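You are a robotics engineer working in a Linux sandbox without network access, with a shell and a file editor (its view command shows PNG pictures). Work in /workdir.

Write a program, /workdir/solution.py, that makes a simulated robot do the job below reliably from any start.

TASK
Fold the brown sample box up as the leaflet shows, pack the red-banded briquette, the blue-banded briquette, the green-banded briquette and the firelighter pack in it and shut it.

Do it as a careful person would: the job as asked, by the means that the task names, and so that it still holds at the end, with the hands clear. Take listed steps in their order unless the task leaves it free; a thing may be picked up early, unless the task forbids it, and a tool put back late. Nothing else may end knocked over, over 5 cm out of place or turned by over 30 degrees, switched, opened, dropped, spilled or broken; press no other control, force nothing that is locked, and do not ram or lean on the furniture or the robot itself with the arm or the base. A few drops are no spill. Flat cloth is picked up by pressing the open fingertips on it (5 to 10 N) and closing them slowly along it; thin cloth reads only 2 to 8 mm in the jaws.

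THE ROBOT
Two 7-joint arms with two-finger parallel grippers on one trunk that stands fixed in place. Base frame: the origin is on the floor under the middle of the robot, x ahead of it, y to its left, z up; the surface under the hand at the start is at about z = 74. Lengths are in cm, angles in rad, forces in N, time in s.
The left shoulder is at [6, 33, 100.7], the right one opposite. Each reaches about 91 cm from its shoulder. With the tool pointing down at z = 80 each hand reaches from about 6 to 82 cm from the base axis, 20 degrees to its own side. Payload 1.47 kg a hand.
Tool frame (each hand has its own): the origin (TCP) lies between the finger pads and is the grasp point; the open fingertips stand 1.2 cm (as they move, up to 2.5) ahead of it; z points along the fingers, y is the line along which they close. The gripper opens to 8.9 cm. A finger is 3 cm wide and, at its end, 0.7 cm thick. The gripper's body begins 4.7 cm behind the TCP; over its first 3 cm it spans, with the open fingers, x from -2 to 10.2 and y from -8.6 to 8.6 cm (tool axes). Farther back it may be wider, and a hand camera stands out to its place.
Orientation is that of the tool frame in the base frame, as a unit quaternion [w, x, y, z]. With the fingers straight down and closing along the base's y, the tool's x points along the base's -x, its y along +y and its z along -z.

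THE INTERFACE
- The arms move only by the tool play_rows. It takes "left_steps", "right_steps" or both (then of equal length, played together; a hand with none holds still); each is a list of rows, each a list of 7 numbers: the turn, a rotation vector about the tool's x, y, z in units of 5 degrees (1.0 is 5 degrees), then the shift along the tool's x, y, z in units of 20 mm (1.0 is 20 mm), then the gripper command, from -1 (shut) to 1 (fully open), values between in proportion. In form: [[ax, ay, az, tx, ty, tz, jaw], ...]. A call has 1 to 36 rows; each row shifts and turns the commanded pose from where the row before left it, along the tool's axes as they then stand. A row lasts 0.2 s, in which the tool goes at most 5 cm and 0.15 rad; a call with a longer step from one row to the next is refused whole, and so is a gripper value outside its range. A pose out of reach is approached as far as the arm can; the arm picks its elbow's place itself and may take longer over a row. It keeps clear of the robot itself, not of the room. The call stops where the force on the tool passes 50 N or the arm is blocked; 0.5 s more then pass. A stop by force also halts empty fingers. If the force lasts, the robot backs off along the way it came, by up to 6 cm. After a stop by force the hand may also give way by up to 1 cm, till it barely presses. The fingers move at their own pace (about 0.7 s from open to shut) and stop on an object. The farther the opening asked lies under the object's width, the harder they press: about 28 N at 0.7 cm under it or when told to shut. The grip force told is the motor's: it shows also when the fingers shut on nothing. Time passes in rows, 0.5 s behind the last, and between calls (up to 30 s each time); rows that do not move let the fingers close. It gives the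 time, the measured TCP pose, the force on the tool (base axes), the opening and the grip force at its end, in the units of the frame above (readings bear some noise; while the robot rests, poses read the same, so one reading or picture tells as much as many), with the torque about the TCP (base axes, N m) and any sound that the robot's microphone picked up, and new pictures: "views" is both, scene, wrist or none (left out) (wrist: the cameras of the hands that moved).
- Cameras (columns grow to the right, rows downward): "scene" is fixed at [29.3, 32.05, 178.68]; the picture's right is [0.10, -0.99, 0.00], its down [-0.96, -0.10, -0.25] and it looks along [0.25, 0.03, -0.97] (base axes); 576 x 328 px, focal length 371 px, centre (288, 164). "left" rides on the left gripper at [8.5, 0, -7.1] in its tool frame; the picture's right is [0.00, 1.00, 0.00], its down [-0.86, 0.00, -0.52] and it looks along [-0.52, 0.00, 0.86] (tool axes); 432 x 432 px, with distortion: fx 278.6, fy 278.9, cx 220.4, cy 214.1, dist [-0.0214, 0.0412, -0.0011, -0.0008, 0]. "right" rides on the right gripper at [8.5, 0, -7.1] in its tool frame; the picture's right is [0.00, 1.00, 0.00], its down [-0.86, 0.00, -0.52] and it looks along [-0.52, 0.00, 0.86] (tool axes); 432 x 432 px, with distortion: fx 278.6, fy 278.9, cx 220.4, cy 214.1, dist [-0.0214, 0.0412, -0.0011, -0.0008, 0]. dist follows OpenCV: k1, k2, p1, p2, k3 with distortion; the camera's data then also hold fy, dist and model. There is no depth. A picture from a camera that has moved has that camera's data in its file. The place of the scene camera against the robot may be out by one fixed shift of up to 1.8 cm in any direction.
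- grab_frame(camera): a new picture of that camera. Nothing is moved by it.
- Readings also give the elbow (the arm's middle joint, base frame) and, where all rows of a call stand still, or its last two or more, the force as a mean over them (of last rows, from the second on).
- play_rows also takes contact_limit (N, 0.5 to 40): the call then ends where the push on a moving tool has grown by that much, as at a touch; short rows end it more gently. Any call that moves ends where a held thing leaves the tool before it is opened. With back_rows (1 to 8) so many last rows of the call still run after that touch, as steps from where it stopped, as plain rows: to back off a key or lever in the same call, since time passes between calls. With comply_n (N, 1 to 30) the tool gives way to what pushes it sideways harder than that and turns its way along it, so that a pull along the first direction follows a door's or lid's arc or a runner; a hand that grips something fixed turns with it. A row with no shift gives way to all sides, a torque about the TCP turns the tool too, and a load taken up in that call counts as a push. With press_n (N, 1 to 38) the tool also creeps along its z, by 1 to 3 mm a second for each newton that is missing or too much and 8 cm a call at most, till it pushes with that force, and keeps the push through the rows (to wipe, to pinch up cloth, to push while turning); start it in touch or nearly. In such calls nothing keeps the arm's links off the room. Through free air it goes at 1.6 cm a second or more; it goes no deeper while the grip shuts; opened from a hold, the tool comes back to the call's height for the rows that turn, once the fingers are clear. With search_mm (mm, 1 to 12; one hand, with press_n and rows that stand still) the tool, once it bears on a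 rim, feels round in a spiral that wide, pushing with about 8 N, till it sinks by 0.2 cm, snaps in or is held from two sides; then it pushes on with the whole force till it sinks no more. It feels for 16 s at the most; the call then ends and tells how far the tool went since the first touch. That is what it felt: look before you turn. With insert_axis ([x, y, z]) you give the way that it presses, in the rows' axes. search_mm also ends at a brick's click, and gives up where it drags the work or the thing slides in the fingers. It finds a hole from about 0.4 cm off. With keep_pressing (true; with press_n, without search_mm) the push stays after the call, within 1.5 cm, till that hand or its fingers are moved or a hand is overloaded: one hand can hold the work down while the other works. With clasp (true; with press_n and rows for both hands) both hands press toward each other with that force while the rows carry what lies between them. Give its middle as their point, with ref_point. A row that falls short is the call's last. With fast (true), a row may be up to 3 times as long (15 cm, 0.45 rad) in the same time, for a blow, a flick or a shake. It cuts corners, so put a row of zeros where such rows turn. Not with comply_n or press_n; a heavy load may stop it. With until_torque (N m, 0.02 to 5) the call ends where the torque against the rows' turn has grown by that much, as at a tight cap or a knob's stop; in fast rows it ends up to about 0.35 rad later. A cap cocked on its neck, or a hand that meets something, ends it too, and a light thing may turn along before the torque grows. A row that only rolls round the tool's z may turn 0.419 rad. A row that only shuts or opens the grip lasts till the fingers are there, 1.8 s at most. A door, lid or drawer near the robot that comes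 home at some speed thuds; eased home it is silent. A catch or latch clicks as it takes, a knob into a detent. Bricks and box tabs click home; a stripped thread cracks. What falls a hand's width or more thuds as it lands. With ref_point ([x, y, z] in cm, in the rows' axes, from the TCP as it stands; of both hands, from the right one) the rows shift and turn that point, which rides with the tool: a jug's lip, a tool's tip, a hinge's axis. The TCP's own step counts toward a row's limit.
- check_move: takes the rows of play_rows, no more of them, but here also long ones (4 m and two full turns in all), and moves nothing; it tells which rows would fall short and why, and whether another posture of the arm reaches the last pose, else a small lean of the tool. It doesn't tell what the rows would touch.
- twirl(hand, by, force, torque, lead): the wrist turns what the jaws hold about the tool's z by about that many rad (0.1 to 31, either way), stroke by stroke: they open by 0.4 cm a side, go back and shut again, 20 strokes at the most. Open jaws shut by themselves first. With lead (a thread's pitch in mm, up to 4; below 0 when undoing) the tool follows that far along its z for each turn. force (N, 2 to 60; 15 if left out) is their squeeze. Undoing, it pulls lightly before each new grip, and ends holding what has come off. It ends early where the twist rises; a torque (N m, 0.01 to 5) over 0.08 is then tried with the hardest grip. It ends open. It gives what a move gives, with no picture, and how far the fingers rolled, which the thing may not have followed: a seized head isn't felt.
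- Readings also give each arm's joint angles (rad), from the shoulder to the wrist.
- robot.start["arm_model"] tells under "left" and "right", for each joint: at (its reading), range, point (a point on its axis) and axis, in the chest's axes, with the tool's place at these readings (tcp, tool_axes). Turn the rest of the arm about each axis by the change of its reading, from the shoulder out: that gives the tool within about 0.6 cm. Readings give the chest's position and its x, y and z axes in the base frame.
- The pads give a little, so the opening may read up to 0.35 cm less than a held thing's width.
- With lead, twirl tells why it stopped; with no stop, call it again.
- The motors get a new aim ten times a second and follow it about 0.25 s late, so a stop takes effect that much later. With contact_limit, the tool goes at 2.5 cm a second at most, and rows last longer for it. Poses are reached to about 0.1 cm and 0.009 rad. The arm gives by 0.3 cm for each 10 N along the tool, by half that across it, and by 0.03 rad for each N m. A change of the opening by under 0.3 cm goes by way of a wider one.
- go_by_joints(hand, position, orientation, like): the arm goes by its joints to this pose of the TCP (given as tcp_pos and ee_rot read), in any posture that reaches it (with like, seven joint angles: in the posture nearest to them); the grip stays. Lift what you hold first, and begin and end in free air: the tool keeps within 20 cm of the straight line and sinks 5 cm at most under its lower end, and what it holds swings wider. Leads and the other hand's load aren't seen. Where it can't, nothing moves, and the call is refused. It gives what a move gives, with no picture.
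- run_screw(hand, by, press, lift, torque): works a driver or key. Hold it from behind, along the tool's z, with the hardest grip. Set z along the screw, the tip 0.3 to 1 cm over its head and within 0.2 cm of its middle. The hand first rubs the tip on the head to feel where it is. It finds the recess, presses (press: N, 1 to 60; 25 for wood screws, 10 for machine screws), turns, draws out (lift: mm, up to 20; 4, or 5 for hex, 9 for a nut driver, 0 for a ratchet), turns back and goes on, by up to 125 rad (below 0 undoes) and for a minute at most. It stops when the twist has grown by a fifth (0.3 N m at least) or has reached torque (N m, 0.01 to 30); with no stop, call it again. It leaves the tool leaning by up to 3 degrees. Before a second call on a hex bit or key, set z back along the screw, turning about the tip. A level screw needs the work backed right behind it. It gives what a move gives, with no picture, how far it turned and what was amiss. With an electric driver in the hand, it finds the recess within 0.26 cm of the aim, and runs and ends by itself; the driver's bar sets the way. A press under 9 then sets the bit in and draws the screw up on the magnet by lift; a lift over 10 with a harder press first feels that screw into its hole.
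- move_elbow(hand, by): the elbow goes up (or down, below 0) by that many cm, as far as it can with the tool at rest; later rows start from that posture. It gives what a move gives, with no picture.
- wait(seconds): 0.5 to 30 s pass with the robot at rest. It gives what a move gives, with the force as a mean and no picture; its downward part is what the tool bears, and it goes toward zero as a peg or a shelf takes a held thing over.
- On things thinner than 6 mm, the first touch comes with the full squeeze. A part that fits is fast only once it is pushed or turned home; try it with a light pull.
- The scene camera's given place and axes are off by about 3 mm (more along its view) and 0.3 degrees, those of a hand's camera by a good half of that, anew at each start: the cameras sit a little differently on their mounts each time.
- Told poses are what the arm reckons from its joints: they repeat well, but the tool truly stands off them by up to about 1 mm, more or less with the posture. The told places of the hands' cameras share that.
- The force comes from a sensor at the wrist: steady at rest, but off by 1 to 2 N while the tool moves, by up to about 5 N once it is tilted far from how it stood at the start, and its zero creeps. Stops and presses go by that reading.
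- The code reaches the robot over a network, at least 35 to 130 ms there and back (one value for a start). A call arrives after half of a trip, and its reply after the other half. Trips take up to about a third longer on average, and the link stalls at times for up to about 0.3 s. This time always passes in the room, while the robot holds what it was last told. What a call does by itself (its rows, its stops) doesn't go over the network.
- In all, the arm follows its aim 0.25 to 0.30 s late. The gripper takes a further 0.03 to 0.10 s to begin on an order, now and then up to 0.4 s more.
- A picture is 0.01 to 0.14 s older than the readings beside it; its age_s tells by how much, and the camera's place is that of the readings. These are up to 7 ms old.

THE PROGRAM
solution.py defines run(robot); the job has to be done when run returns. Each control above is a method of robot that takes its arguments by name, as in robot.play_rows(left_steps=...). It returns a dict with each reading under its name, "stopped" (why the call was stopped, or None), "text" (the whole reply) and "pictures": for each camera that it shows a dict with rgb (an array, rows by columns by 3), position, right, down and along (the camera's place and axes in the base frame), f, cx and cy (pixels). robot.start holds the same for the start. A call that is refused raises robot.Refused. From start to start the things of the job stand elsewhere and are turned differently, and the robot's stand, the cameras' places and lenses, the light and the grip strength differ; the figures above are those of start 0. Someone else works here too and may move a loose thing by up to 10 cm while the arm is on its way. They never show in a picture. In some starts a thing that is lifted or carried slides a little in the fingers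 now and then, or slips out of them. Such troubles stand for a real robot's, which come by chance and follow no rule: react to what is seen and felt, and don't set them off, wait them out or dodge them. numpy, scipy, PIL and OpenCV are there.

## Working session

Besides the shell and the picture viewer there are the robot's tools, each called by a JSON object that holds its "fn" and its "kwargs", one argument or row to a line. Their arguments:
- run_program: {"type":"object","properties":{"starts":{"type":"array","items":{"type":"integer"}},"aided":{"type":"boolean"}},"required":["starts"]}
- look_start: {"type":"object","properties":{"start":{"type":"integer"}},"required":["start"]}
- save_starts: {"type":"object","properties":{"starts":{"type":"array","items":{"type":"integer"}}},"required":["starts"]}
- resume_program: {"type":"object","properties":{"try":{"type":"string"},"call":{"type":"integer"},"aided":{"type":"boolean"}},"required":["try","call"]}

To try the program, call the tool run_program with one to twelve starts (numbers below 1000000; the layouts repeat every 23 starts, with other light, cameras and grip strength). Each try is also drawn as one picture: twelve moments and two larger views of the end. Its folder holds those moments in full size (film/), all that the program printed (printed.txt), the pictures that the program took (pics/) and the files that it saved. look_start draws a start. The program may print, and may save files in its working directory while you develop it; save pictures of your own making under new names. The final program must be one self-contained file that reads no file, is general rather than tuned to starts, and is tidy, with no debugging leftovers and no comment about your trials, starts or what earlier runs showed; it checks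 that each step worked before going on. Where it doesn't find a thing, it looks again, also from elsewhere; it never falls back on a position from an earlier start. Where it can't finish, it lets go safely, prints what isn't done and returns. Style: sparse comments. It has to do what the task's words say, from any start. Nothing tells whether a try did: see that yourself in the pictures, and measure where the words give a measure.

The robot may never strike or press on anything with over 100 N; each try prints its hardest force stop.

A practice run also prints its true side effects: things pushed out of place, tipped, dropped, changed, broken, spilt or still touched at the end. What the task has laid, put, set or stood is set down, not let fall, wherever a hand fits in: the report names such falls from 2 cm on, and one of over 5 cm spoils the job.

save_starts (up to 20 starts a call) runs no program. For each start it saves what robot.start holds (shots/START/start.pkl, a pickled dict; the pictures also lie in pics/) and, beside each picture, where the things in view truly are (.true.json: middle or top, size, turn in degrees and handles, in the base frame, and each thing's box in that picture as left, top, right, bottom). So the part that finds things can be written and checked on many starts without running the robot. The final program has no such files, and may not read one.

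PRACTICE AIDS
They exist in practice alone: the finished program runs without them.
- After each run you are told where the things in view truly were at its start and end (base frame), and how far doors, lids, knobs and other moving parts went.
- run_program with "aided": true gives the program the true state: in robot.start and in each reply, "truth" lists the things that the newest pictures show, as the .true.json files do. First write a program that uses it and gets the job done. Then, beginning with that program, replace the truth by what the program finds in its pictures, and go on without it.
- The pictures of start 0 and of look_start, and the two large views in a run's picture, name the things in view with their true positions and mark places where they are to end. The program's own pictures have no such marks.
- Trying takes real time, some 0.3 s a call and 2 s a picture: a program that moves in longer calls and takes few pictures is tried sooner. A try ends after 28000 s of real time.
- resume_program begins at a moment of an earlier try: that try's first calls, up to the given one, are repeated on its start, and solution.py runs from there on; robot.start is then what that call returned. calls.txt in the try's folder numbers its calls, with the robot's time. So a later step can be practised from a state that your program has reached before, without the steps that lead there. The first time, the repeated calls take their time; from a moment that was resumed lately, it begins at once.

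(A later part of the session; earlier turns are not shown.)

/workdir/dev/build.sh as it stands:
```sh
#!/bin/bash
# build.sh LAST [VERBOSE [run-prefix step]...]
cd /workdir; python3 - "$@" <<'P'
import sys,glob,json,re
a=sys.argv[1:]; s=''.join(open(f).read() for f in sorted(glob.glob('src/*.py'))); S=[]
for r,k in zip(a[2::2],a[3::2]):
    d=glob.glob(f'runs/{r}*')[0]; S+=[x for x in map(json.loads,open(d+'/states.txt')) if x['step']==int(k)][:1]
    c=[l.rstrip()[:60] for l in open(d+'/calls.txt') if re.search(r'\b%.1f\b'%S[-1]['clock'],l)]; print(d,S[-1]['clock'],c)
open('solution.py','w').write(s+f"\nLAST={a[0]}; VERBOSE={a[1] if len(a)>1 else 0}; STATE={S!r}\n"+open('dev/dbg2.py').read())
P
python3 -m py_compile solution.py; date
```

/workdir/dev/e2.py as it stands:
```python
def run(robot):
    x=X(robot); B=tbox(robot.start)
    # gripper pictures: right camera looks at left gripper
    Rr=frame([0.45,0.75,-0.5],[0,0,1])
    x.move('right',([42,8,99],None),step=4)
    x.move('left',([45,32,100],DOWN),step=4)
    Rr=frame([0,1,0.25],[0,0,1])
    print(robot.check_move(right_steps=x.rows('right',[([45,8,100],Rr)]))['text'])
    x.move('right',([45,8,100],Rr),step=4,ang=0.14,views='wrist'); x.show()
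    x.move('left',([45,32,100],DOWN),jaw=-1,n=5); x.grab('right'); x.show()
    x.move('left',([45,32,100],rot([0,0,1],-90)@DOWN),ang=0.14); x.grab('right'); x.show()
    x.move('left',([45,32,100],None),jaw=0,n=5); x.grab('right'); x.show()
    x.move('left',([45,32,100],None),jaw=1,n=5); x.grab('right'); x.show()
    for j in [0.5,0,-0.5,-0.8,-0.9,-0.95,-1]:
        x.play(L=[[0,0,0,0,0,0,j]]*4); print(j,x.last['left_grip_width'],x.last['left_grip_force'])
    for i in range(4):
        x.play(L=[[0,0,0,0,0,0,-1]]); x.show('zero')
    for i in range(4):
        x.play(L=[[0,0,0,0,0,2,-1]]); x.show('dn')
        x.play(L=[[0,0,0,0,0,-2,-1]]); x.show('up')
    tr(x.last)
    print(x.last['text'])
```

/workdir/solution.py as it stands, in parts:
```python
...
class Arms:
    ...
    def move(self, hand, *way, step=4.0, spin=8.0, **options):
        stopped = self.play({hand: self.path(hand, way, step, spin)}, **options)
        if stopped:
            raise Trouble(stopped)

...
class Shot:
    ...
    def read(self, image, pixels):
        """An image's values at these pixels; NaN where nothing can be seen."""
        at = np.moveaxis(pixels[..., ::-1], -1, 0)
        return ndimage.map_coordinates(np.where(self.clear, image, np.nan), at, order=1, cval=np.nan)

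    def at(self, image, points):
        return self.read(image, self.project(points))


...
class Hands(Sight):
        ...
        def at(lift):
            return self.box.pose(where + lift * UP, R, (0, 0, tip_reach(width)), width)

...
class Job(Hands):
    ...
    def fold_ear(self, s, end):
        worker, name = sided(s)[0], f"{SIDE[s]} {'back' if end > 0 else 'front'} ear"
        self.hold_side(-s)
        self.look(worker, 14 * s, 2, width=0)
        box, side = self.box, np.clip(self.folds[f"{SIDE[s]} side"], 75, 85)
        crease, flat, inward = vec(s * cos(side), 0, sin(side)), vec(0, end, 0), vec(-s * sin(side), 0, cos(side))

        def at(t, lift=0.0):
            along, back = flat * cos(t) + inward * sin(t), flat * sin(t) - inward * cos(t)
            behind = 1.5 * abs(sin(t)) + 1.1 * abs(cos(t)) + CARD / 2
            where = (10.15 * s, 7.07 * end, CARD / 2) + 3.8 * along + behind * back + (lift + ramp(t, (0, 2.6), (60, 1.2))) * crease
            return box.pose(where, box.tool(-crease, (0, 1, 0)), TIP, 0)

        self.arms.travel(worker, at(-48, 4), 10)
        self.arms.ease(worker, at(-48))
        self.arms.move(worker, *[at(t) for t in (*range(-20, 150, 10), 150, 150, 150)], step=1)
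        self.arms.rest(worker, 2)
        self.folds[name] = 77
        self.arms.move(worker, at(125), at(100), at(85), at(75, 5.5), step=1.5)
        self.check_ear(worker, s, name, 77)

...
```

```bash
cd /workdir && cat src/b_see.py; cat dev/dbg2.py dev/log.sh dev/tr.sh; ls runs | tail -12
```

```text
def whole(*half):
    return [*half, *[(-u, v) for u, v in reversed(half)]]


def blank_panels():
    """For each panel of the flat blank: its parent, a point of its crease, the way into it, its outline."""
    panels = {
        "base": (None, (0, 0), (0, 1), whole((10.15, -7.4), (10.15, 7.4))),
        "front wall": ("base", (0, -7.4), (0, -1), whole((10.15, -12.32), (10.15, -7.4))),
        "wall top": ("front wall", (0, -12.32), (0, -1), whole((9.85, -12.99), (9.85, -12.32))),
        "inner wall": ("wall top", (0, -12.99), (0, -1), whole((9.65, -17.6), (9.85, -12.99))),
        "back wall": ("base", (0, 7.4), (0, 1), whole((10.15, 7.4), (10.15, 12.32))),
        "lid": ("back wall", (0, 12.32), (0, 1), whole((9.68, 12.32), (9.68, 26.18))),
        "flap": ("lid", (0, 26.18), (0, 1), whole((9.05, 26.18), (8.1, 30.15))),
    }
    for s, name in ((1, "right"), (-1, "left")):
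        def mirrored(*outline):
            return [(s * u, v) for u, v in outline]
        side = name + " side"
        panels[side] = "base", (s * 10.15, 0), (s, 0), mirrored((10.15, -7.07), (15.07, -7.07), (15.07, 7.07), (10.15, 7.07))
        for e, end, length in ((-1, "front", 12.95), (1, "back", 12.6)):
            panels[f"{name} {end} ear"] = side, (0, e * 7.07), (0, e), mirrored(
                (10.35, e * 7.07), (14.9, e * 7.07), (14.9, e * (length - 1.9)), (13.9, e * length), (10.35, e * length))
        panels[name + " wing"] = "lid", (s * 9.68, 0), (s, 0), mirrored(
            (9.68, 12.8), (10.7, 13.05), (11.8, 13.9), (12.8, 15.25), (13.6, 17.5), (13.9, 19.5), (13.8, 23.8), (9.68, 25.4))
        panels[name + " tab"] = "inner wall", (0, -17.6), (0, -1), mirrored((3.85, -17.6), (7.25, -17.6), (7.05, -17.9), (4.05, -17.9))
    return panels


PANELS = blank_panels()
ITEMS = {"red-banded briquette": (9.5, 3.5, 3.5, "red"), "blue-banded briquette": (9.5, 3.5, 3.5, "blue"),
         "green-banded briquette": (9.5, 3.5, 3.5, "green"), "firelighter pack": (9.0, 3.6, 2.6, "yellow")}
SLOTS = dict(zip(ITEMS, (-6.4, -2.7, 1.0)))


def folded(folds):
    """For each panel the 4x4 matrix from the flat blank to its place at these crease angles."""
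    moves = {}
    for name, (parent, crease, way, _) in PANELS.items():
        move, pivot = np.eye(4), vec(*crease, CARD / 2)
        if folds.get(name):
            move[:3, :3] = turn((way[1], -way[0], 0), folds[name])
            move[:3, 3] = pivot - move[:3, :3] @ pivot
        moves[name] = moves[parent] @ move if parent else move
    return moves


def moved(move, points):
    return points @ move[:3, :3].T + move[:3, 3]


def solids(box, folds):
    """The corners of each panel in the base frame."""
    return [box.points(moved(move, vec(*[(u, v, z) for u, v in PANELS[name][3] for z in (0, CARD)])))
            for name, move in folded(folds).items()]


def block(xs, ys, zs):
    return vec(*[(x, y, z) for x in xs for y in ys for z in zs])


def footprint(place):
    return place.points(block((-4.75, 4.75), (-1.8, 1.8), (0,)))


def gripper(width, whole_hand):
    """Convex shapes round the fingers and their body, in the tool frame; for a whole hand, camera and wrist too."""
    half, tip = width / 2, tip_reach(width)
    shapes = [block((-2.1, 3.5), (-5.2, 5.2), (-4.6, -7))]
    for s in (-1, 1):
        pad = block((-1.6, 1.6), (s * half, s * (half + 1.3)), (tip, tip - 4.3))
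        knuckle = block((-1.9, 1.9), (s * half / 2, s * (half + 5.1)), (tip - 6.1, -7))
        shapes += [pad, np.vstack([pad[1::2], knuckle])]
    if whole_hand:
        shapes += [block((-5.5, 11), (-5.2, 5.2), (-5.5, -12)), block((-5.5, 5.5), (-5.5, 5.5), (-12, -30))]
    return shapes


def clearance(shapes):
    """A function that tells how far a convex shape on the table stays from all of these."""
    def raster(outlines):
        mask = np.zeros((500, 700), np.uint8)
        for corners in outlines:
            cv2.fillConvexPoly(mask, cv2.convexHull(np.int32((corners[:, 1::-1] + (35, 0)) * 40)), 1, shift=3)
        return mask > 0

    distance = ndimage.distance_transform_edt(~raster(shapes)) / 5 if shapes else np.full((500, 700), 99.0)
    return lambda shape: distance[raster([shape])].min(initial=99.0)


class Shot:
    """A picture from a hand's camera, with the robot's own parts masked."""

    def __init__(self, picture, mount):
        self.data, self.mount = picture, mount
        self.rgb = cv2.GaussianBlur(np.asarray(picture["rgb"], np.float32), (0, 0), 0.7)
        self.clear = np.ones(self.rgb.shape[:2], bool)
        self.logs, self.redness = np.log(self.rgb + 12), self.rgb[..., 0] - self.rgb[..., 2]
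        self.warmth, self.light = self.logs[..., 0] - self.logs[..., 2], self.logs.mean(2)

    def camera(self):
        """Place and axes, corrected by the mount's shift and turn."""
        frame = vec(*[self.data[k] for k in ("right", "down", "along")])
        return self.data["position"] + self.mount[:3] @ frame, Rotation.from_rotvec(self.mount[3:]).as_matrix() @ frame

    def project(self, points):
        place, frame = self.camera()
        seen = (points - place) @ frame.T
        x, y = np.moveaxis(seen[..., :2] / np.maximum(seen[..., 2:], 0.5), -1, 0)
        k1, k2, p1, p2, k3 = self.data.get("dist", np.zeros(5))
        r = np.minimum(x * x + y * y, 1.4)
        gain = 1 + r * (k1 + r * (k2 + r * k3))
        a, b = np.clip(x, -1, 1), np.clip(y, -1, 1)
        x, y = x * gain + 2 * p1 * a * b + p2 * (r + 2 * a * a), y * gain + 2 * p2 * a * b + p1 * (r + 2 * b * b)
        return np.stack([self.data["f"] * x + self.data["cx"] - 0.5,
                         self.data.get("fy", self.data["f"]) * y + self.data["cy"] - 0.5], -1)

    def cover(self, shapes, scale=1):
        """The mask of convex shapes, each given by its corners."""
        mask = np.zeros(np.multiply(self.clear.shape, scale), np.uint8)
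        for corners in shapes:
            if np.max((corners - self.data["position"]) @ self.data["along"]) < 1:
                continue
            pixels = np.clip((self.project(corners) + 0.5) * scale - 0.5, -2e4, 2e4)
            cv2.fillConvexPoly(mask, cv2.convexHull(np.int32(pixels * 8)), 1, shift=3)
        return mask > 0

    def hide(self, shapes):
        self.clear &= ~ndimage.binary_dilation(self.cover(shapes), iterations=3)

    def read(self, image, pixels):
        """An image's values at these pixels; NaN where nothing can be seen."""
        at = np.moveaxis(pixels[..., ::-1], -1, 0)
        return ndimage.map_coordinates(np.where(self.clear, image, np.nan), at, order=1, cval=np.nan)

    def at(self, image, points):
        return self.read(image, self.project(points))


class Rim:
    """Points on the outline that the box shows in a picture, and where the picture has that outline."""

    def __init__(self, shot, box, folds):
        self.shot, self.parts, normals = shot, {}, []
        mask = shot.cover(solids(box, folds), 2)
        for name, move in folded(folds).items():
            corners = vec(*[(u, v, 0) for u, v in PANELS[name][3]])
            flat, along = [], []
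            for a, b in zip(corners, np.roll(corners, -1, 0)):
                n = max(1, int(np.linalg.norm(b - a) / 0.6))
                flat += [a + (b - a) * (k + 0.5) / n for k in range(n)]
                along += [unit(b - a) * 0.1] * n
            low, high, ahead = (shot.project(box.points(moved(move, flat + shift)))
                                for shift in (0 * UP, CARD * UP, np.array(along)))
            normal = (ahead - low)[:, ::-1] * (1, -1)
            normal /= np.linalg.norm(normal, axis=1, keepdims=True) + 1e-9
            normal *= np.sign(np.sum(normal * (low - low.mean(0)), 1))[:, None]
            upper = np.sum((high - low) * normal, 1) > 0
            pixels = np.where(upper[:, None], high, low)
            free = np.ones(len(flat), bool)
            for reach in (1.2, 4):
                at = ((pixels + reach * normal + 0.5) * 2 - 0.5)[:, ::-1].T
                free &= ~ndimage.map_coordinates(mask, at, order=0, cval=0)
            self.parts[name] = (flat + CARD * upper[:, None] * UP)[free]
            normals.append(normal[free])
        self.normals = np.concatenate(normals)

    def points(self, folds):
        return np.concatenate([moved(move, self.parts[name]) for name, move in folded(folds).items()])

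    def match(self, box, folds, reach):
        """Finds the nearest step from card to background across each point."""
        pixels = self.shot.project(box.points(self.points(folds)))
        steps = np.arange(-reach - 3, reach + 3.1, 0.5)
        across = pixels[:, None] + steps[:, None] * self.normals[:, None]
        drop, linear = (profile[:, :-6] - profile[:, 6:] for profile in
                        (self.shot.read(image, across) for image in (self.shot.warmth, self.shot.redness)))
        steps = steps[3:-3]
        self.visible = np.isfinite(drop[:, np.abs(steps) < 1.1]).all(1)
        best = np.argmax(np.minimum(np.nan_to_num(drop), 0.45) * (1 - 0.4 * np.abs(steps) / reach), 1)
        self.found = self.visible & (drop[np.arange(len(best)), best] > 0.13)
        linear = np.nan_to_num(linear) * (np.abs(steps - steps[best][:, None]) < 4.1)
        weights = np.clip(linear - 0.55 * linear.max(1, keepdims=True), 0, None) + 1e-9
        self.edges = pixels + (weights @ steps / weights.sum(1))[:, None] * self.normals

    def misses(self, box, folds):
        pixels = self.shot.project(box.points(self.points(folds)))
        return np.sum((pixels - self.edges) * self.normals, 1)[self.found]


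def search_box(shots, box, folds, reach, swing, step=1.0, count=3):
    """Places within reach and swing of a guess whose outline has most card inside and least outside."""
    shifts = np.mgrid[-reach:reach + 0.1:step, -reach:reach + 0.1:step, 0:1].reshape(3, -1).T
    yaws = box.yaw + np.arange(-swing, swing + 0.1, 3 * step)
    scores = np.zeros((len(yaws), len(shifts)))
    for shot in shots:
        rim = Rim(shot, box, folds)
        points, normals = rim.points(folds)[::4], rim.normals[::4]
        here = shot.project(box.points(points))
        out = np.stack([np.sum((shot.project(box.points(points + d)) - here) * normals, 1) for d in np.eye(3)], 1) * (1, 1, 0)
        out *= step / (np.linalg.norm(out, axis=1, keepdims=True) + 1e-9)
        for k, yaw in enumerate(yaws):
            turned = Place(*box.origin[:2], yaw)
            inner, outer = (shot.at(shot.warmth, turned.points(points + s * out) + shifts[:, None]) for s in (-1, 1))
            scores[k] += np.nansum(np.clip(inner - outer, -0.35, 0.35), 1)
    places = []
    for _ in range(count):
        k, i = np.unravel_index(np.argmax(scores), scores.shape)
        places.append(Place(*(box.origin + shifts[i])[:2], yaws[k]))
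        scores[np.ix_(np.abs(wrap(yaws - yaws[k])) < 7 * step, np.linalg.norm(shifts - shifts[i], axis=1) < 3 * step)] = -np.inf
    return places


class Fit:
    """The box's place and its loose creases, fitted to the outline in some pictures."""

    def __init__(self, shots, box, folds, loose=(), mounts=(), held=False, reaches=(12, 7, 4, 3)):
        first = np.r_[box.origin[:2], box.yaw, [folds.get(name, 0) for name in loose], np.ravel(mounts)]
        spread = np.r_[(0.12, 0.12, 0.35) if held else (5, 5, 15), np.full(len(loose), 8.0),
                       np.tile([0.05, 0.05, 0.07, 0.001, 0.001, 0.001], len(mounts))]
        prior = np.r_[first[:3 + len(loose)], np.zeros(6 * len(mounts))]

        def misses(x):
            self.box, self.folds = Place(*x[:3]), {**folds, **dict(zip(loose, x[3:]))}
            for mount, values in zip(mounts, x[3 + len(loose):].reshape(-1, 6)):
                mount[:] = values
            return np.concatenate([rim.misses(self.box, self.folds) for rim in rims] + [(x - prior) / spread])

        x, rims = first, []
        for reach in reaches:
            misses(x)
            rims = [Rim(shot, self.box, self.folds) for shot in shots]
            for rim in rims:
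                rim.match(self.box, self.folds, reach)
            result = optimize.least_squares(misses, x, loss="cauchy", f_scale=reach / 4, x_scale=spread, max_nfev=12)
            doubt = np.sqrt(np.diag(np.linalg.pinv(result.jac.T @ result.jac)))
            x = np.where(doubt > 6, first, result.x)
        self.hits = int(np.sum(np.abs(misses(x)[:-len(x)]) < 1.2))
        self.share = self.hits / max(1, sum(rim.visible.sum() for rim in rims))
        self.sure = self.share > 0.45 and self.hits > 30 and (held or np.all(doubt[:3] < (0.15, 0.15, 0.4)))


def gauge(shot, box, folds, name):
    """The angle of a crease that covers most card and least else; of equally good ones, the nearest to that expected."""
    angles = np.arange(-40 if "ear" in name else 0, 111, 5)
    covers = np.array([shot.cover(solids(box, {**folds, name: angle})) & shot.clear for angle in angles])
    card, around = covers.all(0), ndimage.binary_dilation(covers.any(0), iterations=15) & ~covers.any(0) & shot.clear
    if min(card.sum(), around.sum()) < 500:
        return folds[name]
    warm, cold = np.percentile(shot.warmth[card], 60), np.percentile(shot.warmth[around], 40)
    warmth, light = (shot.warmth - cold) / max(warm - cold, 0.1), shot.light - np.median(shot.light[card])
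    cardlike = np.clip(np.minimum(warmth - 0.45, light + 1.1) * 5, -1, 1)
    scores = vec(*[cardlike[cover].sum() for cover in covers])
    good = angles[scores >= scores.max() - 0.08 * np.ptp(scores) - 20]
    return float(good[np.argmin(np.abs(good - folds[name]))])


def grid(us, vs, z=0.0):
    return np.stack(np.broadcast_arrays(us[:, None], vs[None], z), -1)


def find_corner(shots):
    """The front right corner of the grey table, from the steps in brightness at its two edges."""
    def edge(frame, across, along, flip):
        points = frame.points(grid(across, along)[..., [1, 0, 2] if flip else [0, 1, 2]])
        light = np.concatenate([shot.at(shot.light, points) for shot in shots], 1)
        rise = np.clip(light[4:] - light[:-4], 0, 0.9) ** 2
        score = np.nansum(rise, 1) / (np.isfinite(rise).sum(1) + 30)
        weights = np.clip(score - 0.7 * score.max(), 0, None) * (np.abs(across - across[np.argmax(score) + 2]) < 1)[2:-2]
        return score.max(), weights @ across[2:-2] / (weights.sum() + 1e-9)

    def corner(yaw):
        frame = Place(0, 0, yaw)
        front, x = edge(frame, np.arange(22, 52, 0.2), np.arange(5, 65, 1.0), False)
        right, y = edge(frame, np.arange(-22, 12, 0.2), np.arange(x + 1, x + 50, 1.0), True)
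        return min(front, right), (front + right) * (1 - 0.05 * abs(yaw) ** 0.5), Place(*frame.point(x, y, 0)[:2], yaw)

    weaker, _, place = max(map(corner, np.arange(-6, 6.1, 1.0)), key=lambda found: found[1])
    return place if weaker > 0.1 else None


def find_item(shot, name, table, white):
    """The place of a briquette or the pack on the table, its u along the thing; None if it isn't seen whole."""
    cell, half = 0.2, ITEMS[name][2] / 2
    ground = table.points(grid(np.arange(0, 55, cell), np.arange(0, 88, cell), half))
    pixels = shot.project(ground)
    logs = np.stack([shot.read(shot.logs[..., k], pixels) for k in range(3)], -1)
    seen = np.isfinite(logs[..., 0])
    if seen.sum() < 2000:
        return None
    r, g, b = np.moveaxis(np.nan_to_num(logs - white), -1, 0)
    yellow = (g - b > 0.65) & (r - g < 0.5) & (r > g)
    yellow &= ndimage.binary_dilation(ndimage.binary_opening(yellow, iterations=2), iterations=14)
    mask = {"red": (r - np.maximum(g, b) > 0.55) & (g - b < 0.3), "green": g - np.maximum(r, b) > 0.25,
            "blue": b - np.maximum(r, g) > 0.3, "yellow": yellow}[ITEMS[name][3]]
    is_pack, mask = mask is yellow, mask & (np.max([r, g, b], 0) > -0.8)
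    mask = ndimage.binary_fill_holes(ndimage.binary_closing(mask, iterations=4) if is_pack else mask)
    labels, count = ndimage.label(ndimage.binary_opening(mask, iterations=2))
    areas = ndimage.sum(labels > 0, labels, range(1, count + 1)) * cell ** 2
    if not count or not (20 < areas.max() < 90 if is_pack else 6 < areas.max() < 28):
        return None
    blob = labels == np.argmax(areas) + 1
    if not seen[ndimage.binary_dilation(blob, iterations=2)].all():
        return None
    if is_pack:
        hull = cv2.convexHull(np.float32(ground[blob][:, :2]))
        centre, size, angle = cv2.minAreaRect(hull)
        return Place(*centre, angle if size[0] > size[1] else angle + 90)
    centre, lengths, whiteness = ground[blob].mean(0), np.arange(-5.2, 5.25, 0.1), shot.logs.min(2)
    rims = np.interp(np.abs(lengths[10:-10]), (1.55, 1.95, 2.35), (0, 1, 0))
    rims, ends = rims / rims.sum() - 1 / len(rims), np.r_[-4:-2.3:0.2, 2.4:4.1:0.2]

    def match(yaw):
        """How well the band's white rims and the flanks of the dark ends fit this direction."""
        place = Place(*centre[:2], yaw)
        _, v, z = place.local(shot.camera()[0]) - half * UP

        def surface(image, along, arc, radius):
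            arc = np.arctan2(v, z) + arc
            return shot.at(image, place.points(grid(along, radius * np.sin(arc), half + radius * np.cos(arc))))

        white = surface(whiteness, lengths, np.linspace(-1, 1, 9), half)
        scores = np.correlate(np.nan_to_num(white - np.nanmean(white)).mean(1), rims, "valid")
        shift = (np.argmax(scores) - 10) * 0.1
        inner, outer = (surface(shot.light, ends + shift, vec(-1.57, 1.57), half + d) for d in (-0.3, 0.2))
        flanks = np.nan_to_num(np.clip(outer - inner, -0.4, 0.4)).mean()
        return scores.max() + 1.5 * flanks, Place(*place.point(shift, 0, 0)[:2], yaw)

    return max(map(match, range(0, 180, 2)), key=lambda found: found[0])[1]

import builtins, pickle, time, warnings
warnings.simplefilter('ignore')
_log=open('log.txt','w')
np.set_printoptions(precision=2, suppress=True, linewidth=200)
def print(*a,**k): builtins.print(*a,**k,file=_log,flush=True)
SH={'right side':'RS','left side':'LS','right front ear':'RFE','left front ear':'LFE','right back ear':'RBE','left back ear':'LBE','front wall':'FW','wall top':'WT','inner wall':'IW','back wall':'BW','lid':'LID','lid flap':'FLAP','left lid wing':'LW','right lid wing':'RW'}
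MY={**SH,'flap':'FLAP','left wing':'LW','right wing':'RW'}
TR={}; JOB=[None]; OLD={}
def clock(): return f"{JOB[0].arms.last['clock']:.0f}s"
def truebox():
    b=TR.get('brown sample box')
    if not b: return None
    A=[(0,0)];B=[b['centre'][:2]]
    return Place(*b['centre'][:2],b['yaw'])
def tr(tag='',all=False):
    a=JOB[0].arms; o=[]; b=TR.get('brown sample box')
    if b: o.append(f"box({b['centre'][0]},{b['centre'][1]},{b['yaw']:.0f}"+(f" tilt{b['tilt']}" if b['tilt'] else '')+')')
    for k,v in SH.items():
        t=TR.get('brown sample box '+k)
        if t and abs(t['now']-(0 if all else OLD.get(v,0)))>=2.5: o.append(f"{v}={t['now']:.0f}"); OLD[v]=t['now']
    for h in HANDS:
        f=a.force(h)
        if np.linalg.norm(f)>2: o.append(h[0]+'F'+str(np.round(f@JOB[0].box.R if JOB[0].box else f).astype(int)))
    print(clock(),tag,' '.join(o))
_note=Arms.note
def note(self,reply):
    _note(self,reply)
    for t in reply.get('truth',[]):
        o=TR.get(t['name'])
        if o and t['name'] in ITEMS and JOB[0].carried!=t['name'] and np.linalg.norm(np.subtract(o['centre'],t['centre']))>1: print(clock(),'   MOVED',t['name'],o['centre'],t['centre'])
        TR[t['name']]=t
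    m=re.findall(r'[^.\n]*(?:lick|hud|rack|sound|hear)[^.\n]*',reply['text'])
    if m or (reply['stopped'] and 'as much as was asked' not in reply['stopped']): print('   >>',(reply['stopped'] or '')[:110],m)
Arms.note=note
_play=Arms.play
def play(self,paths,*x,**o):
    s=_play(self,paths,*x,**o)
    f=sys._getframe(1)
    while f.f_code.co_name in ('move','shift','rest','ease','touch'): f=f.f_back
    if VERBOSE and f.f_code.co_name not in ('travel','release','go'): tr(f'    {f.f_code.co_name}:{f.f_lineno} '+'+'.join(h[0]+f' w{self.width(h):.1f}' for h in paths)+(' STOP' if s else '')+(' short!' if re.search('short|meet',self.last['text']) else ''))
    if s and 'short' in s:
        print('   SHORT',s,'|',self.last['text'][-200:].replace('\n',' | '))
        for h,p in paths.items():
            print('   ',h,self.pose(h)[0],np.degrees(self.last[h+'_joint angles']).round(),'goal',p[-1][0])
            try: print('   CHECK',self.robot.check_move(**{h+'_steps':self.rows(h,p[-1:])})['text'][:300])
            except Exception as e: print(e)
    return s
import sys
Arms.play=play
_st=Arms.straighten
def st(self,hand,p,R):
    q=self.joints(hand); t=self.last['clock']; _st(self,hand,p,R); miss=np.linalg.norm(p-self.pose(hand)[0])
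    if self.last['clock']-t>3.5 or miss>.5: print('   straighten',hand,np.degrees(q).round(),'->',np.degrees(self.joints(hand)).round(),f"{self.last['clock']-t:.1f}s miss {miss:.1f}")
Arms.straighten=st
_F=Fit.__init__; LASTFIT=[None]
def F(self,*a,**k):
    _F(self,*a,**k)
    if LASTFIT[0] is None or self.hits>LASTFIT[0].hits: LASTFIT[0]=self
Fit.__init__=F
def state(j): return dict(table=j.table and (*j.table.origin[:2],j.table.yaw),box=j.box and (*j.box.origin[:2],j.box.yaw),white=j.white is not None and j.white.tolist(),folds=j.folds,fast=sorted(j.fast),packed=sorted(j.packed),items={k:(*p.origin[:2],p.yaw) for k,p in j.items.items()},mounts={h:m.tolist() for h,m in j.mounts.items()},holding=j.holding,carried=j.carried,gap=j.arms.gap,pressed=j.arms.pressed,clicks=j.arms.heard.count('click'),clock=j.arms.last['clock'])
import json
def dump(o): return json.dumps(o,default=float)
_fit=Sight.fit; N=[0]
def fit(self,shot,creases=()):
    LASTFIT[0]=None; before=state(self); before=json.loads(dump(before)); t=time.time(); ok=_fit(self,shot,creases); f=LASTFIT[0]; tb=truebox(); N[0]+=1
    e='' if tb is None else np.r_[tb.local(f.box.origin)[:2],wrap(f.box.yaw-tb.yaw)]
    fo=' '.join(f"{MY[k]}={v:.0f}"+(f"/{TR[q]['now']:.0f}" if (q:='brown sample box '+{v:k for k,v in SH.items()}[MY[k]]) in TR else '') for k,v in f.folds.items() if k not in self.fast)
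    print(clock(),f'  fit#{N[0]}','OK' if ok else 'UNSURE',self.table.local(f.box.origin)[:2].round(1),round(f.box.yaw,1),'err',e,f.hits,round(f.share,2),fo,f'{time.time()-t:.1f}s' if time.time()-t>1.5 else '')
    ok2,jpg=cv2.imencode('.png',np.asarray(shot.data['rgb'],np.uint8))
    pickle.dump(dict(data={k:v for k,v in shot.data.items() if k!='rgb'},png=jpg,clear=np.packbits(shot.clear),mount=shot.mount,before=before,after=json.loads(dump(state(self))),creases=list(creases),truth=dict(TR)),open(f'fit{N[0]}.pkl','wb'))
    return ok
Sight.fit=fit
_ni=Sight.note_items
def ni(self,shot):
    s=_ni(self,shot)
    print(clock(),'  items',*[n[:3]+(str(np.r_[self.items[n].local(vec(*TR[n]['centre']))[:2],wrap(self.items[n].yaw-TR[n]['yaw'],180)].round(1)) if n in TR else '')+(f'@{self.box.local(self.items[n].origin)[:2].round(1)}' if self.in_box(n) else '') for n in ITEMS if n in s])
    return s
Sight.note_items=ni
def run(robot):
    job=JOB[0]=Job(robot); todo=job.steps(); first=0
    for t in robot.start.get('truth',[]): TR[t['name']]=t
    try:
        if STATE:
            S=min(STATE,key=lambda s:abs(s['clock']-robot.start['clock'])); first=S['step']; job.table,job.box=Place(*S['table']),Place(*S['box']); job.white=vec(*S['white']); job.folds,job.fast=S['folds'],set(S['fast'])
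            job.items={k:Place(*p) for k,p in S['items'].items()}; job.holding,job.carried=S['holding'],S['carried']; job.packed=set(S.get('packed',[])); job.arms.gap,job.arms.pressed=S['gap'],S['pressed']; job.arms.heard='click '*S['clicks']
            for h in HANDS: job.mounts[h][:]=S['mounts'][h]
        else:
            job.survey(); print('table',job.table.origin[:2],job.table.yaw,'box',job.box.origin[:2],job.box.yaw)
        for k,(title,step) in list(enumerate(todo))[first:LAST+1]:
            open('states.txt','a').write(dump({**state(job),'step':k})+'\n')
            tr(f'=== {k} {title}',True)
            job.attempt(step)
            if k==2: print('mounts',*job.mounts.values(),'table',job.table.origin[:2],job.table.yaw)
        open('states.txt','a').write(dump({**state(job),'step':k+1})+'\n')
        tr('=== DONE',True)
    except (Trouble,robot.Refused) as t:
        tr(f'=== GAVE UP {t}',True)
    if LAST>=len(todo)-1: 
        with suppress(Trouble): job.withdraw()
        tr('end',True)
#!/bin/bash
# log.sh [n last runs]
cd /workdir; date; for d in $(ls -d runs/* | sort -t/ -k2 -n | tail -${1:-1}); do echo "## $d"; grep -E "${G:-.}" $d/log.txt | sed -E '/===/ s/ (RS|LS|LFE|RFE|FW|WT|IW|LBE|RBE)=(8[5-9]|9[0-5])\b//g' | cut -c1-${W:-200} | tail -${T:-300}; tail -2 $d/printed.txt 2>/dev/null | cut -c1-200; done
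#!/bin/bash
# troubles per run: tr.sh PREFIX
cd /workdir; for d in runs/$1*; do echo "## $d $(grep -E 'DONE|GAVE' $d/log.txt | sed -E 's/ (RS|LS|LFE|RFE|FW|WT|IW|LBE|RBE)=(8[4-9]|9[0-6])\b//g' | cut -c1-110)"; awk '/===/{s=$1" "$3} /Trouble|UNSURE|thud|straighten|CHECK/{print "  "s": "$0}' $d/log.txt | cut -c1-150 | head -${T:-8}; done
052_start243
052_start246
053_start239
053_start242
053_start245
053_start247
053_start248
053_start249
053_start250
053_start251
053_start252
053_start259
```

```bash
cd /workdir && for s in 247 249 259 250 251 252; do echo "## $s"; awk '/=== 5 /,/=== 10 /' runs/053_start$s/log.txt | cut -c1-220; done
```

```text
## 247
225s === 5 the left back ear box(38.7,16.7,-91) RS=89 LS=90 RFE=-40 LFE=-41 RBE=-40 LBE=-41 rF[ 3 -1 15]
234s   fit#9 OK [ 4.8 20.5] -90.6 err [-0.1  -0.09  0.38] 175 0.86 RS=90/89 RFE=-41/-40 RBE=-40/-40 LS=91/90 LFE=-41/-41 LBE=-41/-41 
255s   fit#10 OK [13.6 17.7] -89.7 err [ 0.04 -0.05  0.28] 113 0.96 RS=90/90 RFE=-42/-40 RBE=-40/-40 LS=90/89 LFE=-41/-41 LBE=-41/-41 
274s   fit#11 OK [13.7 17.6] -89.7 err [-0.05 -0.07  0.28] 95 0.95 RS=90/90 RFE=-43/-40 RBE=-40/-40 LS=90/83 LFE=-42/-41 LBE=75/81 
274s === 6 the left front ear box(47.6,13.9,-90) RS=90 LS=83 RFE=-40 LFE=-41 RBE=-40 LBE=81 rF[ 2 -3 12]
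277s   fit#12 OK [13.7 17.6] -89.7 err [-0.04 -0.08  0.26] 94 0.93 RS=90/90 RFE=-43/-40 RBE=-40/-40 LS=90/83 LFE=-42/-41 LBE=77/81 
295s   fit#13 OK [13.8 17.7] -89.9 err [-0.   -0.01  0.12] 97 0.94 RS=90/90 RFE=-42/-40 RBE=-40/-40 LS=82/82 LFE=75/78 LBE=77/81 
295s === 7 the right back ear box(47.6,14.0,-90) RS=90 LS=82 RFE=-40 LFE=78 RBE=-40 LBE=81 rF[ 1 -2 11]
308s   fit#14 OK [13.7 17.7] -89.8 err [-0.03  0.01  0.22] 136 0.93 RS=91/89 RFE=-40/-40 RBE=-42/-40 LS=83/82 LFE=77/78 LBE=77/81 
325s   fit#15 OK [13.6 17.8] -90.0 err [-0.22 -0.12  0.01] 96 0.85 RS=90/89 RFE=-40/-40 RBE=-41/-40 LS=96/90 LFE=77/78 LBE=77/81 
343s   fit#16 OK [13.7 17.7] -90.0 err [-0.15 -0.05  0.01] 76 0.78 RS=90/83 RFE=-41/-40 RBE=75/78 LS=95/90 LFE=77/78 LBE=77/81 
343s === 8 the right front ear box(47.6,13.9,-90) RS=83 LS=90 RFE=-40 LFE=78 RBE=78 LBE=81 lF[ 0 -3 12]
346s   fit#17 OK [13.7 17.7] -90.0 err [-0.14 -0.04  0.01] 77 0.79 RS=90/83 RFE=-41/-40 RBE=77/78 LS=95/90 LFE=77/78 LBE=77/81 
364s   fit#18 OK [14.3 17.9] -89.1 err [-0.17 -0.1  -0.11] 82 0.85 RS=83/86 RFE=75/53 RBE=77/78 LS=96/90 LFE=77/78 LBE=77/81 
364s === 9 the front wall box(48.2,14.0,-89) RS=86 LS=90 RFE=53 LFE=78 RBE=78 LBE=81 lF[-2  2 13]
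366s   fit#19 OK [14.3 17.8] -89.2 err [-0.15 -0.04 -0.16] 78 0.87 RS=87/86 RFE=77/53 RBE=77/78 LS=93/90 LFE=77/78 LBE=77/81 
   >> stopped in row 18 (right hand): the held thing left the tool; the commanded pose is now the measured one []
408s === 10 the tabs box(47.9,13.8,-90) RS=90 LS=90 RFE=90 LFE=90 RBE=78 LBE=81 FW=90 WT=78 IW=101 lF[ 1 -1 12]
## 249
230s === 5 the left back ear box(37.5,10.6,-91) RS=88 LS=89 RFE=-40 LFE=-41 RBE=-40 LBE=-41 rF[ 3  0 15]
239s   fit#10 OK [ 4.3 19.5] -90.5 err [-0.05  0.06  0.46] 183 0.89 RS=89/88 RFE=-41/-40 RBE=-40/-40 LS=91/89 LFE=-40/-41 LBE=-42/-41 
258s   fit#11 OK [13.8 18.5] -89.7 err [0.06 0.18 0.34] 113 0.95 RS=89/90 RFE=-41/-40 RBE=-40/-40 LS=90/89 LFE=-40/-41 LBE=-41/-41 
277s   fit#12 OK [13.8 18.5] -89.6 err [-0.01  0.21  0.35] 94 0.96 RS=89/90 RFE=-41/-40 RBE=-40/-40 LS=90/83 LFE=-41/-41 LBE=75/77 
277s === 6 the left front ear box(46.8,9.7,-90) RS=90 LS=83 RFE=-40 LFE=-41 RBE=-40 LBE=77 rF[ 1 -1 12]
279s   fit#13 OK [13.8 18.5] -89.7 err [-0.03  0.21  0.29] 98 0.98 RS=89/90 RFE=-41/-40 RBE=-40/-40 LS=90/83 LFE=-42/-41 LBE=77/77 
296s   fit#14 OK [14.  18.5] -90.1 err [ 0.1   0.16 -0.14] 106 0.95 RS=89/90 RFE=-41/-40 RBE=-40/-40 LS=83/83 LFE=75/77 LBE=77/77 
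296s === 7 the right back ear box(47.0,9.8,-90) RS=90 LS=83 RFE=-40 LFE=77 RBE=-40 LBE=77 rF[ 0  0 11]
306s   fit#15 OK [13.9 18.6] -89.7 err [0.03 0.15 0.28] 139 0.94 RS=90/89 RFE=-40/-40 RBE=-42/-40 LS=84/83 LFE=77/77 LBE=77/77 
322s   fit#16 OK [13.7 18.6] -89.8 err [-0.06 -0.08  0.22] 93 0.82 RS=90/88 RFE=-40/-40 RBE=-41/-40 LS=94/90 LFE=77/77 LBE=77/77 
340s   fit#17 OK [13.8 18.5] -89.8 err [ 0.   -0.05  0.23] 75 0.79 RS=90/83 RFE=-41/-40 RBE=75/78 LS=94/90 LFE=77/77 LBE=77/77 
340s === 8 the right front ear box(47.0,9.7,-90) RS=83 LS=90 RFE=-40 LFE=77 RBE=78 LBE=77 lF[-1 -2 11]
344s   fit#18 OK [13.8 18.5] -89.8 err [-0.02  0.    0.23] 74 0.8 RS=90/83 RFE=-41/-40 RBE=77/78 LS=94/90 LFE=77/77 LBE=77/77 
361s   fit#19 OK [14.3 18.5] -88.9 err [-0.06 -0.11  0.09] 87 0.84 RS=84/85 RFE=75/57 RBE=77/78 LS=95/90 LFE=77/77 LBE=77/77 
361s === 9 the front wall box(47.6,9.6,-89) RS=85 LS=90 RFE=57 LFE=77 RBE=78 LBE=77 lF[-1  2 12]
364s   fit#20 OK [14.3 18.5] -89.0 err [-0.09 -0.09  0.01] 72 0.89 RS=86/85 RFE=77/57 RBE=77/78 LS=95/90 LFE=77/77 LBE=77/77 
   >> stopped in row 18 (right hand): the held thing left the tool; the commanded pose is now the measured one []
404s === 10 the tabs box(47.4,9.5,-90) RS=90 LS=90 RFE=90 LFE=90 RBE=78 LBE=77 FW=90 WT=79 IW=100 lF[ 1  1 10]
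## 259
282s === 5 the left back ear box(38.2,16.2,-90) RS=89 LS=90 RFE=-40 LFE=-41 RBE=-40 LBE=-41 rF[ 2  0 15]
291s   fit#11 OK [ 4.3 20.1] -90.3 err [-0.09 -0.16 -0.29] 175 0.86 RS=90/89 RFE=-41/-40 RBE=-40/-40 LS=91/90 LFE=-41/-41 LBE=-41/-41 
312s   fit#12 OK [13.7 17.8] -90.1 err [ 0.06 -0.05 -0.15] 114 0.96 RS=90/90 RFE=-41/-40 RBE=-40/-40 LS=90/89 LFE=-40/-41 LBE=-41/-41 
329s   fit#13 OK [13.7 17.8] -90.0 err [ 0.1  -0.05  0.01] 95 0.94 RS=90/90 RFE=-42/-40 RBE=-40/-40 LS=90/83 LFE=-43/-41 LBE=75/79 
329s === 6 the left front ear box(47.5,14.1,-90) RS=90 LS=83 RFE=-40 LFE=-41 RBE=-40 LBE=79 rF[ 2 -2 12]
332s   fit#14 OK [13.7 17.9] -90.0 err [ 0.06 -0.04 -0.01] 95 0.95 RS=90/90 RFE=-42/-40 RBE=-40/-40 LS=90/83 LFE=-43/-41 LBE=77/79 
350s   fit#15 OK [13.7 17.9] -90.2 err [ 0.03 -0.08 -0.15] 97 0.95 RS=90/90 RFE=-42/-40 RBE=-40/-40 LS=82/82 LFE=75/79 LBE=77/79 
350s === 7 the right back ear box(47.6,14.1,-90) RS=90 LS=82 RFE=-40 LFE=79 RBE=-40 LBE=79 rF[ 1 -1 12]
360s   fit#16 OK [13.8 18. ] -90.1 err [ 0.08  0.01 -0.08] 136 0.94 RS=90/89 RFE=-40/-40 RBE=-42/-40 LS=83/82 LFE=77/79 LBE=77/79 
377s   fit#17 OK [13.7 18.3] -89.9 err [-0.16 -0.18  0.08] 97 0.84 RS=90/89 RFE=-39/-40 RBE=-41/-40 LS=97/90 LFE=77/79 LBE=77/79 
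396s   fit#18 OK [13.8 18.2] -89.9 err [-0.01 -0.23  0.11] 79 0.8 RS=90/83 RFE=-41/-40 RBE=75/79 LS=97/90 LFE=77/79 LBE=77/79 
396s === 8 the right front ear box(47.8,14.4,-90) RS=83 LS=90 RFE=-40 LFE=79 RBE=79 LBE=79 lF[-1 -3 13]
399s   fit#19 OK [13.8 18.2] -89.9 err [ 0.   -0.19  0.11] 74 0.77 RS=90/83 RFE=-41/-40 RBE=77/79 LS=97/90 LFE=77/79 LBE=77/79 
416s   fit#20 OK [14.4 18.2] -88.9 err [-0.14 -0.15  0.13] 81 0.83 RS=84/86 RFE=75/52 RBE=77/79 LS=97/90 LFE=77/79 LBE=77/79 
416s === 9 the front wall box(48.3,14.3,-89) RS=86 LS=90 RFE=52 LFE=79 RBE=79 LBE=79 lF[-1  2 12]
419s   fit#21 OK [14.3 18.2] -89.0 err [-0.13 -0.18  0.03] 72 0.86 RS=86/86 RFE=77/52 RBE=77/79 LS=92/90 LFE=77/79 LBE=77/79 
   >> stopped in row 18 (right hand): the held thing left the tool; the commanded pose is now the measured one []
460s === 10 the tabs box(48.0,14.2,-90) RS=90 LS=90 RFE=90 LFE=90 RBE=79 LBE=79 FW=90 WT=78 IW=101 lF[-1 -1 13]
## 250
230s === 5 the left back ear box(38.8,10.6,-91) RS=90 LS=90 RFE=-41 LFE=-41 RBE=-41 LBE=-41 rF[ 3 -1 15]
239s   fit#9 OK [ 4.9 19.6] -90.9 err [ 0.03 -0.02  0.06] 178 0.88 RS=90/90 RFE=-41/-41 RBE=-41/-41 LS=92/90 LFE=-41/-41 LBE=-42/-41 
260s   fit#10 OK [13.6 18.6] -90.2 err [ 0.09 -0.09 -0.15] 114 0.97 RS=90/90 RFE=-41/-41 RBE=-41/-41 LS=90/90 LFE=-39/-41 LBE=-41/-41 
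278s   fit#11 OK [13.6 18.4] -90.2 err [ 0.06 -0.08 -0.16] 96 0.97 RS=90/90 RFE=-42/-41 RBE=-41/-41 LS=90/83 LFE=-41/-41 LBE=75/82 
278s === 6 the left front ear box(47.5,9.5,-90) RS=90 LS=83 RFE=-41 LFE=-41 RBE=-41 LBE=82 rF[ 3  0 11]
281s   fit#12 OK [13.6 18.4] -90.2 err [ 0.05 -0.21 -0.16] 95 0.96 RS=90/90 RFE=-42/-41 RBE=-41/-41 LS=90/83 LFE=-42/-41 LBE=77/82 
299s   fit#13 OK [13.6 18.5] -90.3 err [ 0.07 -0.15 -0.32] 98 0.97 RS=90/90 RFE=-42/-41 RBE=-41/-41 LS=83/82 LFE=75/77 LBE=77/82 
299s === 7 the right back ear box(47.6,9.6,-90) RS=90 LS=82 RFE=-41 LFE=77 RBE=-41 LBE=82 rF[ 3 -1 13]
310s   fit#14 OK [13.5 18.7] -90.3 err [ 0.14 -0.12 -0.34] 139 0.94 RS=91/90 RFE=-41/-41 RBE=-42/-41 LS=84/82 LFE=77/77 LBE=77/82 
327s   fit#15 OK [13.6 18.7] -90.5 err [ 0.   -0.02  0.52] 92 0.82 RS=90/89 RFE=-40/-41 RBE=-41/-41 LS=94/90 LFE=77/77 LBE=77/82 
346s   fit#16 OK [13.7 18.7] -90.5 err [ 0.03 -0.05  0.53] 79 0.8 RS=90/83 RFE=-42/-41 RBE=75/80 LS=94/90 LFE=77/77 LBE=77/82 
346s === 8 the right front ear box(47.6,9.7,-91) RS=83 LS=90 RFE=-41 LFE=77 RBE=80 LBE=82 lF[-1 -2 11]
349s   fit#17 OK [13.7 18.6] -90.5 err [ 0.06 -0.04  0.53] 72 0.78 RS=90/83 RFE=-42/-41 RBE=77/80 LS=94/90 LFE=77/77 LBE=77/82 
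367s   fit#18 OK [13.7 18.6] -90.4 err [ 0.06 -0.02  0.56] 80 0.81 RS=82/82 RFE=75/80 RBE=77/80 LS=93/90 LFE=77/77 LBE=77/82 
367s === 9 the front wall box(47.6,9.7,-91) RS=82 LS=90 RFE=80 LFE=77 RBE=80 LBE=82 lF[ 0 -2 11]
370s   fit#19 OK [13.7 18.7] -90.5 err [ 0.04 -0.03  0.51] 71 0.85 RS=82/82 RFE=77/80 RBE=77/80 LS=93/90 LFE=77/77 LBE=77/82 
   >> stopped in row 18 (right hand): the held thing left the tool; the commanded pose is now the measured one []
411s === 10 the tabs box(47.7,9.6,-91) RS=90 LS=90 RFE=90 LFE=90 RBE=80 LBE=82 FW=90 WT=78 IW=101 lF[ 1 -1 12]
## 251
306s === 5 the left back ear box(38.0,10.4,-89) RS=89 LS=90 RFE=-40 LFE=-41 RBE=-40 LBE=-41 rF[ 3  0 14]
316s   fit#12 OK [ 4.2 19.3] -88.9 err [0.01 0.16 0.13] 181 0.89 RS=90/89 RFE=-40/-40 RBE=-40/-40 LS=91/90 LFE=-41/-41 LBE=-42/-41 
337s   fit#13 OK [13.4 18.4] -89.4 err [0.19 0.02 0.56] 113 0.96 RS=90/90 RFE=-41/-40 RBE=-40/-40 LS=91/89 LFE=-40/-41 LBE=-42/-41 
354s   fit#14 OK [13.5 18.5] -89.5 err [ 0.13 -0.01  0.52] 96 0.95 RS=90/90 RFE=-42/-40 RBE=-40/-40 LS=91/83 LFE=-42/-41 LBE=75/79 
354s === 6 the left front ear box(47.3,9.7,-90) RS=90 LS=83 RFE=-40 LFE=-41 RBE=-40 LBE=79 rF[ 1 -2 12]
357s   fit#15 OK [13.4 18.5] -89.4 err [ 0.13 -0.04  0.56] 92 0.92 RS=90/90 RFE=-41/-40 RBE=-40/-40 LS=91/83 LFE=-43/-41 LBE=77/79 
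375s   fit#16 OK [13.5 18.5] -89.5 err [ 0.11 -0.01  0.5 ] 101 0.96 RS=90/90 RFE=-41/-40 RBE=-40/-40 LS=82/82 LFE=75/78 LBE=77/79 
375s === 7 the right back ear box(47.3,9.7,-90) RS=90 LS=82 RFE=-40 LFE=78 RBE=-40 LBE=79 rF[ 1 -1 11]
386s   fit#17 OK [13.4 18.5] -89.5 err [0.21 0.03 0.51] 141 0.94 RS=90/89 RFE=-40/-40 RBE=-41/-40 LS=84/82 LFE=77/77 LBE=77/79 
403s   fit#18 OK [13.6 18.5] -89.1 err [-0.03  0.01 -0.1 ] 97 0.84 RS=90/89 RFE=-39/-40 RBE=-41/-40 LS=93/90 LFE=77/77 LBE=77/78 
420s   fit#19 OK [13.6 18.4] -89.1 err [ 0.03  0.05 -0.07] 74 0.76 RS=90/82 RFE=-41/-40 RBE=75/78 LS=94/90 LFE=77/77 LBE=77/78 
420s === 8 the right front ear box(47.4,9.5,-89) RS=82 LS=90 RFE=-40 LFE=77 RBE=78 LBE=78 lF[ 0 -3 11]
423s   fit#20 OK [13.7 18.4] -89.0 err [ 0.03  0.13 -0.05] 78 0.8 RS=90/82 RFE=-40/-40 RBE=77/78 LS=93/90 LFE=77/77 LBE=77/78 
442s   fit#21 OK [13.7 18.4] -89.1 err [ 0.01  0.05 -0.06] 77 0.79 RS=83/82 RFE=75/80 RBE=77/78 LS=93/90 LFE=77/77 LBE=77/78 
442s === 9 the front wall box(47.5,9.5,-89) RS=82 LS=90 RFE=80 LFE=77 RBE=78 LBE=78 lF[ 0 -2 11]
444s   fit#22 OK [13.7 18.5] -89.1 err [-0.02  0.04 -0.06] 75 0.88 RS=83/82 RFE=77/80 RBE=77/78 LS=92/90 LFE=77/77 LBE=77/78 
485s === 10 the tabs box(47.6,9.4,-89) RS=90 LS=90 RFE=90 LFE=90 RBE=78 LBE=78 FW=90 WT=78 IW=101 lF[ 0  0 11]
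## 252
200s === 5 the left back ear box(38.4,21.1,-90) RS=88 LS=89 RFE=-39 LFE=-41 RBE=-39 LBE=-41 rF[ 2  0 15]
209s   fit#8 OK [ 4.7 20.1] -89.4 err [-0.07 -0.08  0.62] 176 0.88 RS=89/88 RFE=-40/-39 RBE=-40/-39 LS=90/89 LFE=-41/-41 LBE=-41/-41 
230s   fit#9 OK [13.6 13. ] -89.7 err [ 0.13 -0.13  0.35] 113 0.97 RS=89/90 RFE=-42/-39 RBE=-40/-39 LS=89/89 LFE=-41/-41 LBE=-41/-41 
248s   fit#10 OK [13.6 13.1] -89.7 err [ 0.04 -0.09  0.33] 90 0.94 RS=89/90 RFE=-44/-39 RBE=-40/-39 LS=89/83 LFE=-42/-40 LBE=75/78 
248s === 6 the left front ear box(47.2,14.1,-90) RS=90 LS=83 RFE=-39 LFE=-40 RBE=-39 LBE=78 rF[ 1 -2 12]
250s   fit#11 OK [13.6 13.1] -89.7 err [ 0.01 -0.08  0.32] 89 0.93 RS=89/90 RFE=-44/-39 RBE=-40/-39 LS=89/83 LFE=-42/-40 LBE=77/78 
268s   fit#12 OK [13.7 13.1] -89.7 err [ 0.1  -0.03  0.32] 99 0.96 RS=89/90 RFE=-43/-39 RBE=-40/-39 LS=82/82 LFE=75/78 LBE=77/78 
268s === 7 the right back ear box(47.2,14.2,-90) RS=90 LS=82 RFE=-39 LFE=78 RBE=-39 LBE=78 rF[ 1 -2 12]
277s   fit#13 OK [13.7 13.2] -89.7 err [0.04 0.04 0.3 ] 101 0.94 RS=92/88 RFE=-43/-39 RBE=-42/-39 LS=83/82 LFE=77/78 LBE=77/78 
293s   fit#14 OK [13.7 13.1] -89.8 err [-0.04 -0.12  0.19] 80 0.79 RS=90/88 RFE=-38/-39 RBE=-41/-39 LS=95/90 LFE=77/78 LBE=77/78 
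310s   fit#15 OK [13.7 13. ] -89.9 err [ 0.09 -0.22  0.08] 61 0.67 RS=90/81 RFE=-39/-39 RBE=75/78 LS=95/90 LFE=77/78 LBE=77/78 
310s === 8 the right front ear box(47.4,14.1,-90) RS=81 LS=90 RFE=-39 LFE=78 RBE=78 LBE=78 lF[ 0 -3 11]
313s   fit#16 OK [13.7 13. ] -89.9 err [ 0.06 -0.18  0.09] 67 0.72 RS=90/81 RFE=-39/-39 RBE=77/78 LS=95/90 LFE=77/78 LBE=77/78 
330s   fit#17 OK [13.8 13.1] -89.8 err [-0.03 -0.11  0.2 ] 79 0.81 RS=82/82 RFE=75/78 RBE=77/78 LS=95/90 LFE=77/78 LBE=77/78 
330s === 9 the front wall box(47.4,14.1,-90) RS=82 LS=90 RFE=78 LFE=78 RBE=78 LBE=78 lF[-1 -1 12]
333s   fit#18 OK [13.7 13.1] -89.9 err [-0.02 -0.14  0.14] 73 0.87 RS=82/82 RFE=77/78 RBE=77/78 LS=93/90 LFE=77/78 LBE=77/78 
   >> stopped in row 18 (right hand): the held thing left the tool; the commanded pose is now the measured one []
372s === 10 the tabs box(47.3,13.9,-91) RS=90 LS=90 RFE=90 LFE=90 RBE=78 LBE=78 FW=90 WT=78 IW=101 lF[ 2 -2 11]
```

```bash
cd /workdir && dev/build.sh 8 1 053_start247 8
```

```text
runs/053_start247 342.9 ['186 342.9 s wait']
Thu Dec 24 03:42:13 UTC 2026
```

```bash
cd /workdir && python3 - <<'P'
s=open('solution.py').read()
old="self.arms.move(worker, *[at(t) for t in (*range(-20, 150, 10), 150, 150, 150)], step=1)\n"
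new="""for t in (*range(-20, 150, 10), 150, 150, 150):
            self.arms.move(worker, at(t), step=1, views='wrist' if t%20==0 else 'none') if t in (60,80,90,100,110,120,130,140,150) else None
            if t==50: self.arms.move(worker, *[at(t) for t in range(-20,51,10)], step=1)
"""
assert old in s
s=s.replace(old,new.replace("views='wrist' if t%20==0 else 'none'","views='wrist'"))
open('solution.py','w').write(s)
P
python3 -m py_compile solution.py
```

```text
(no output)
```

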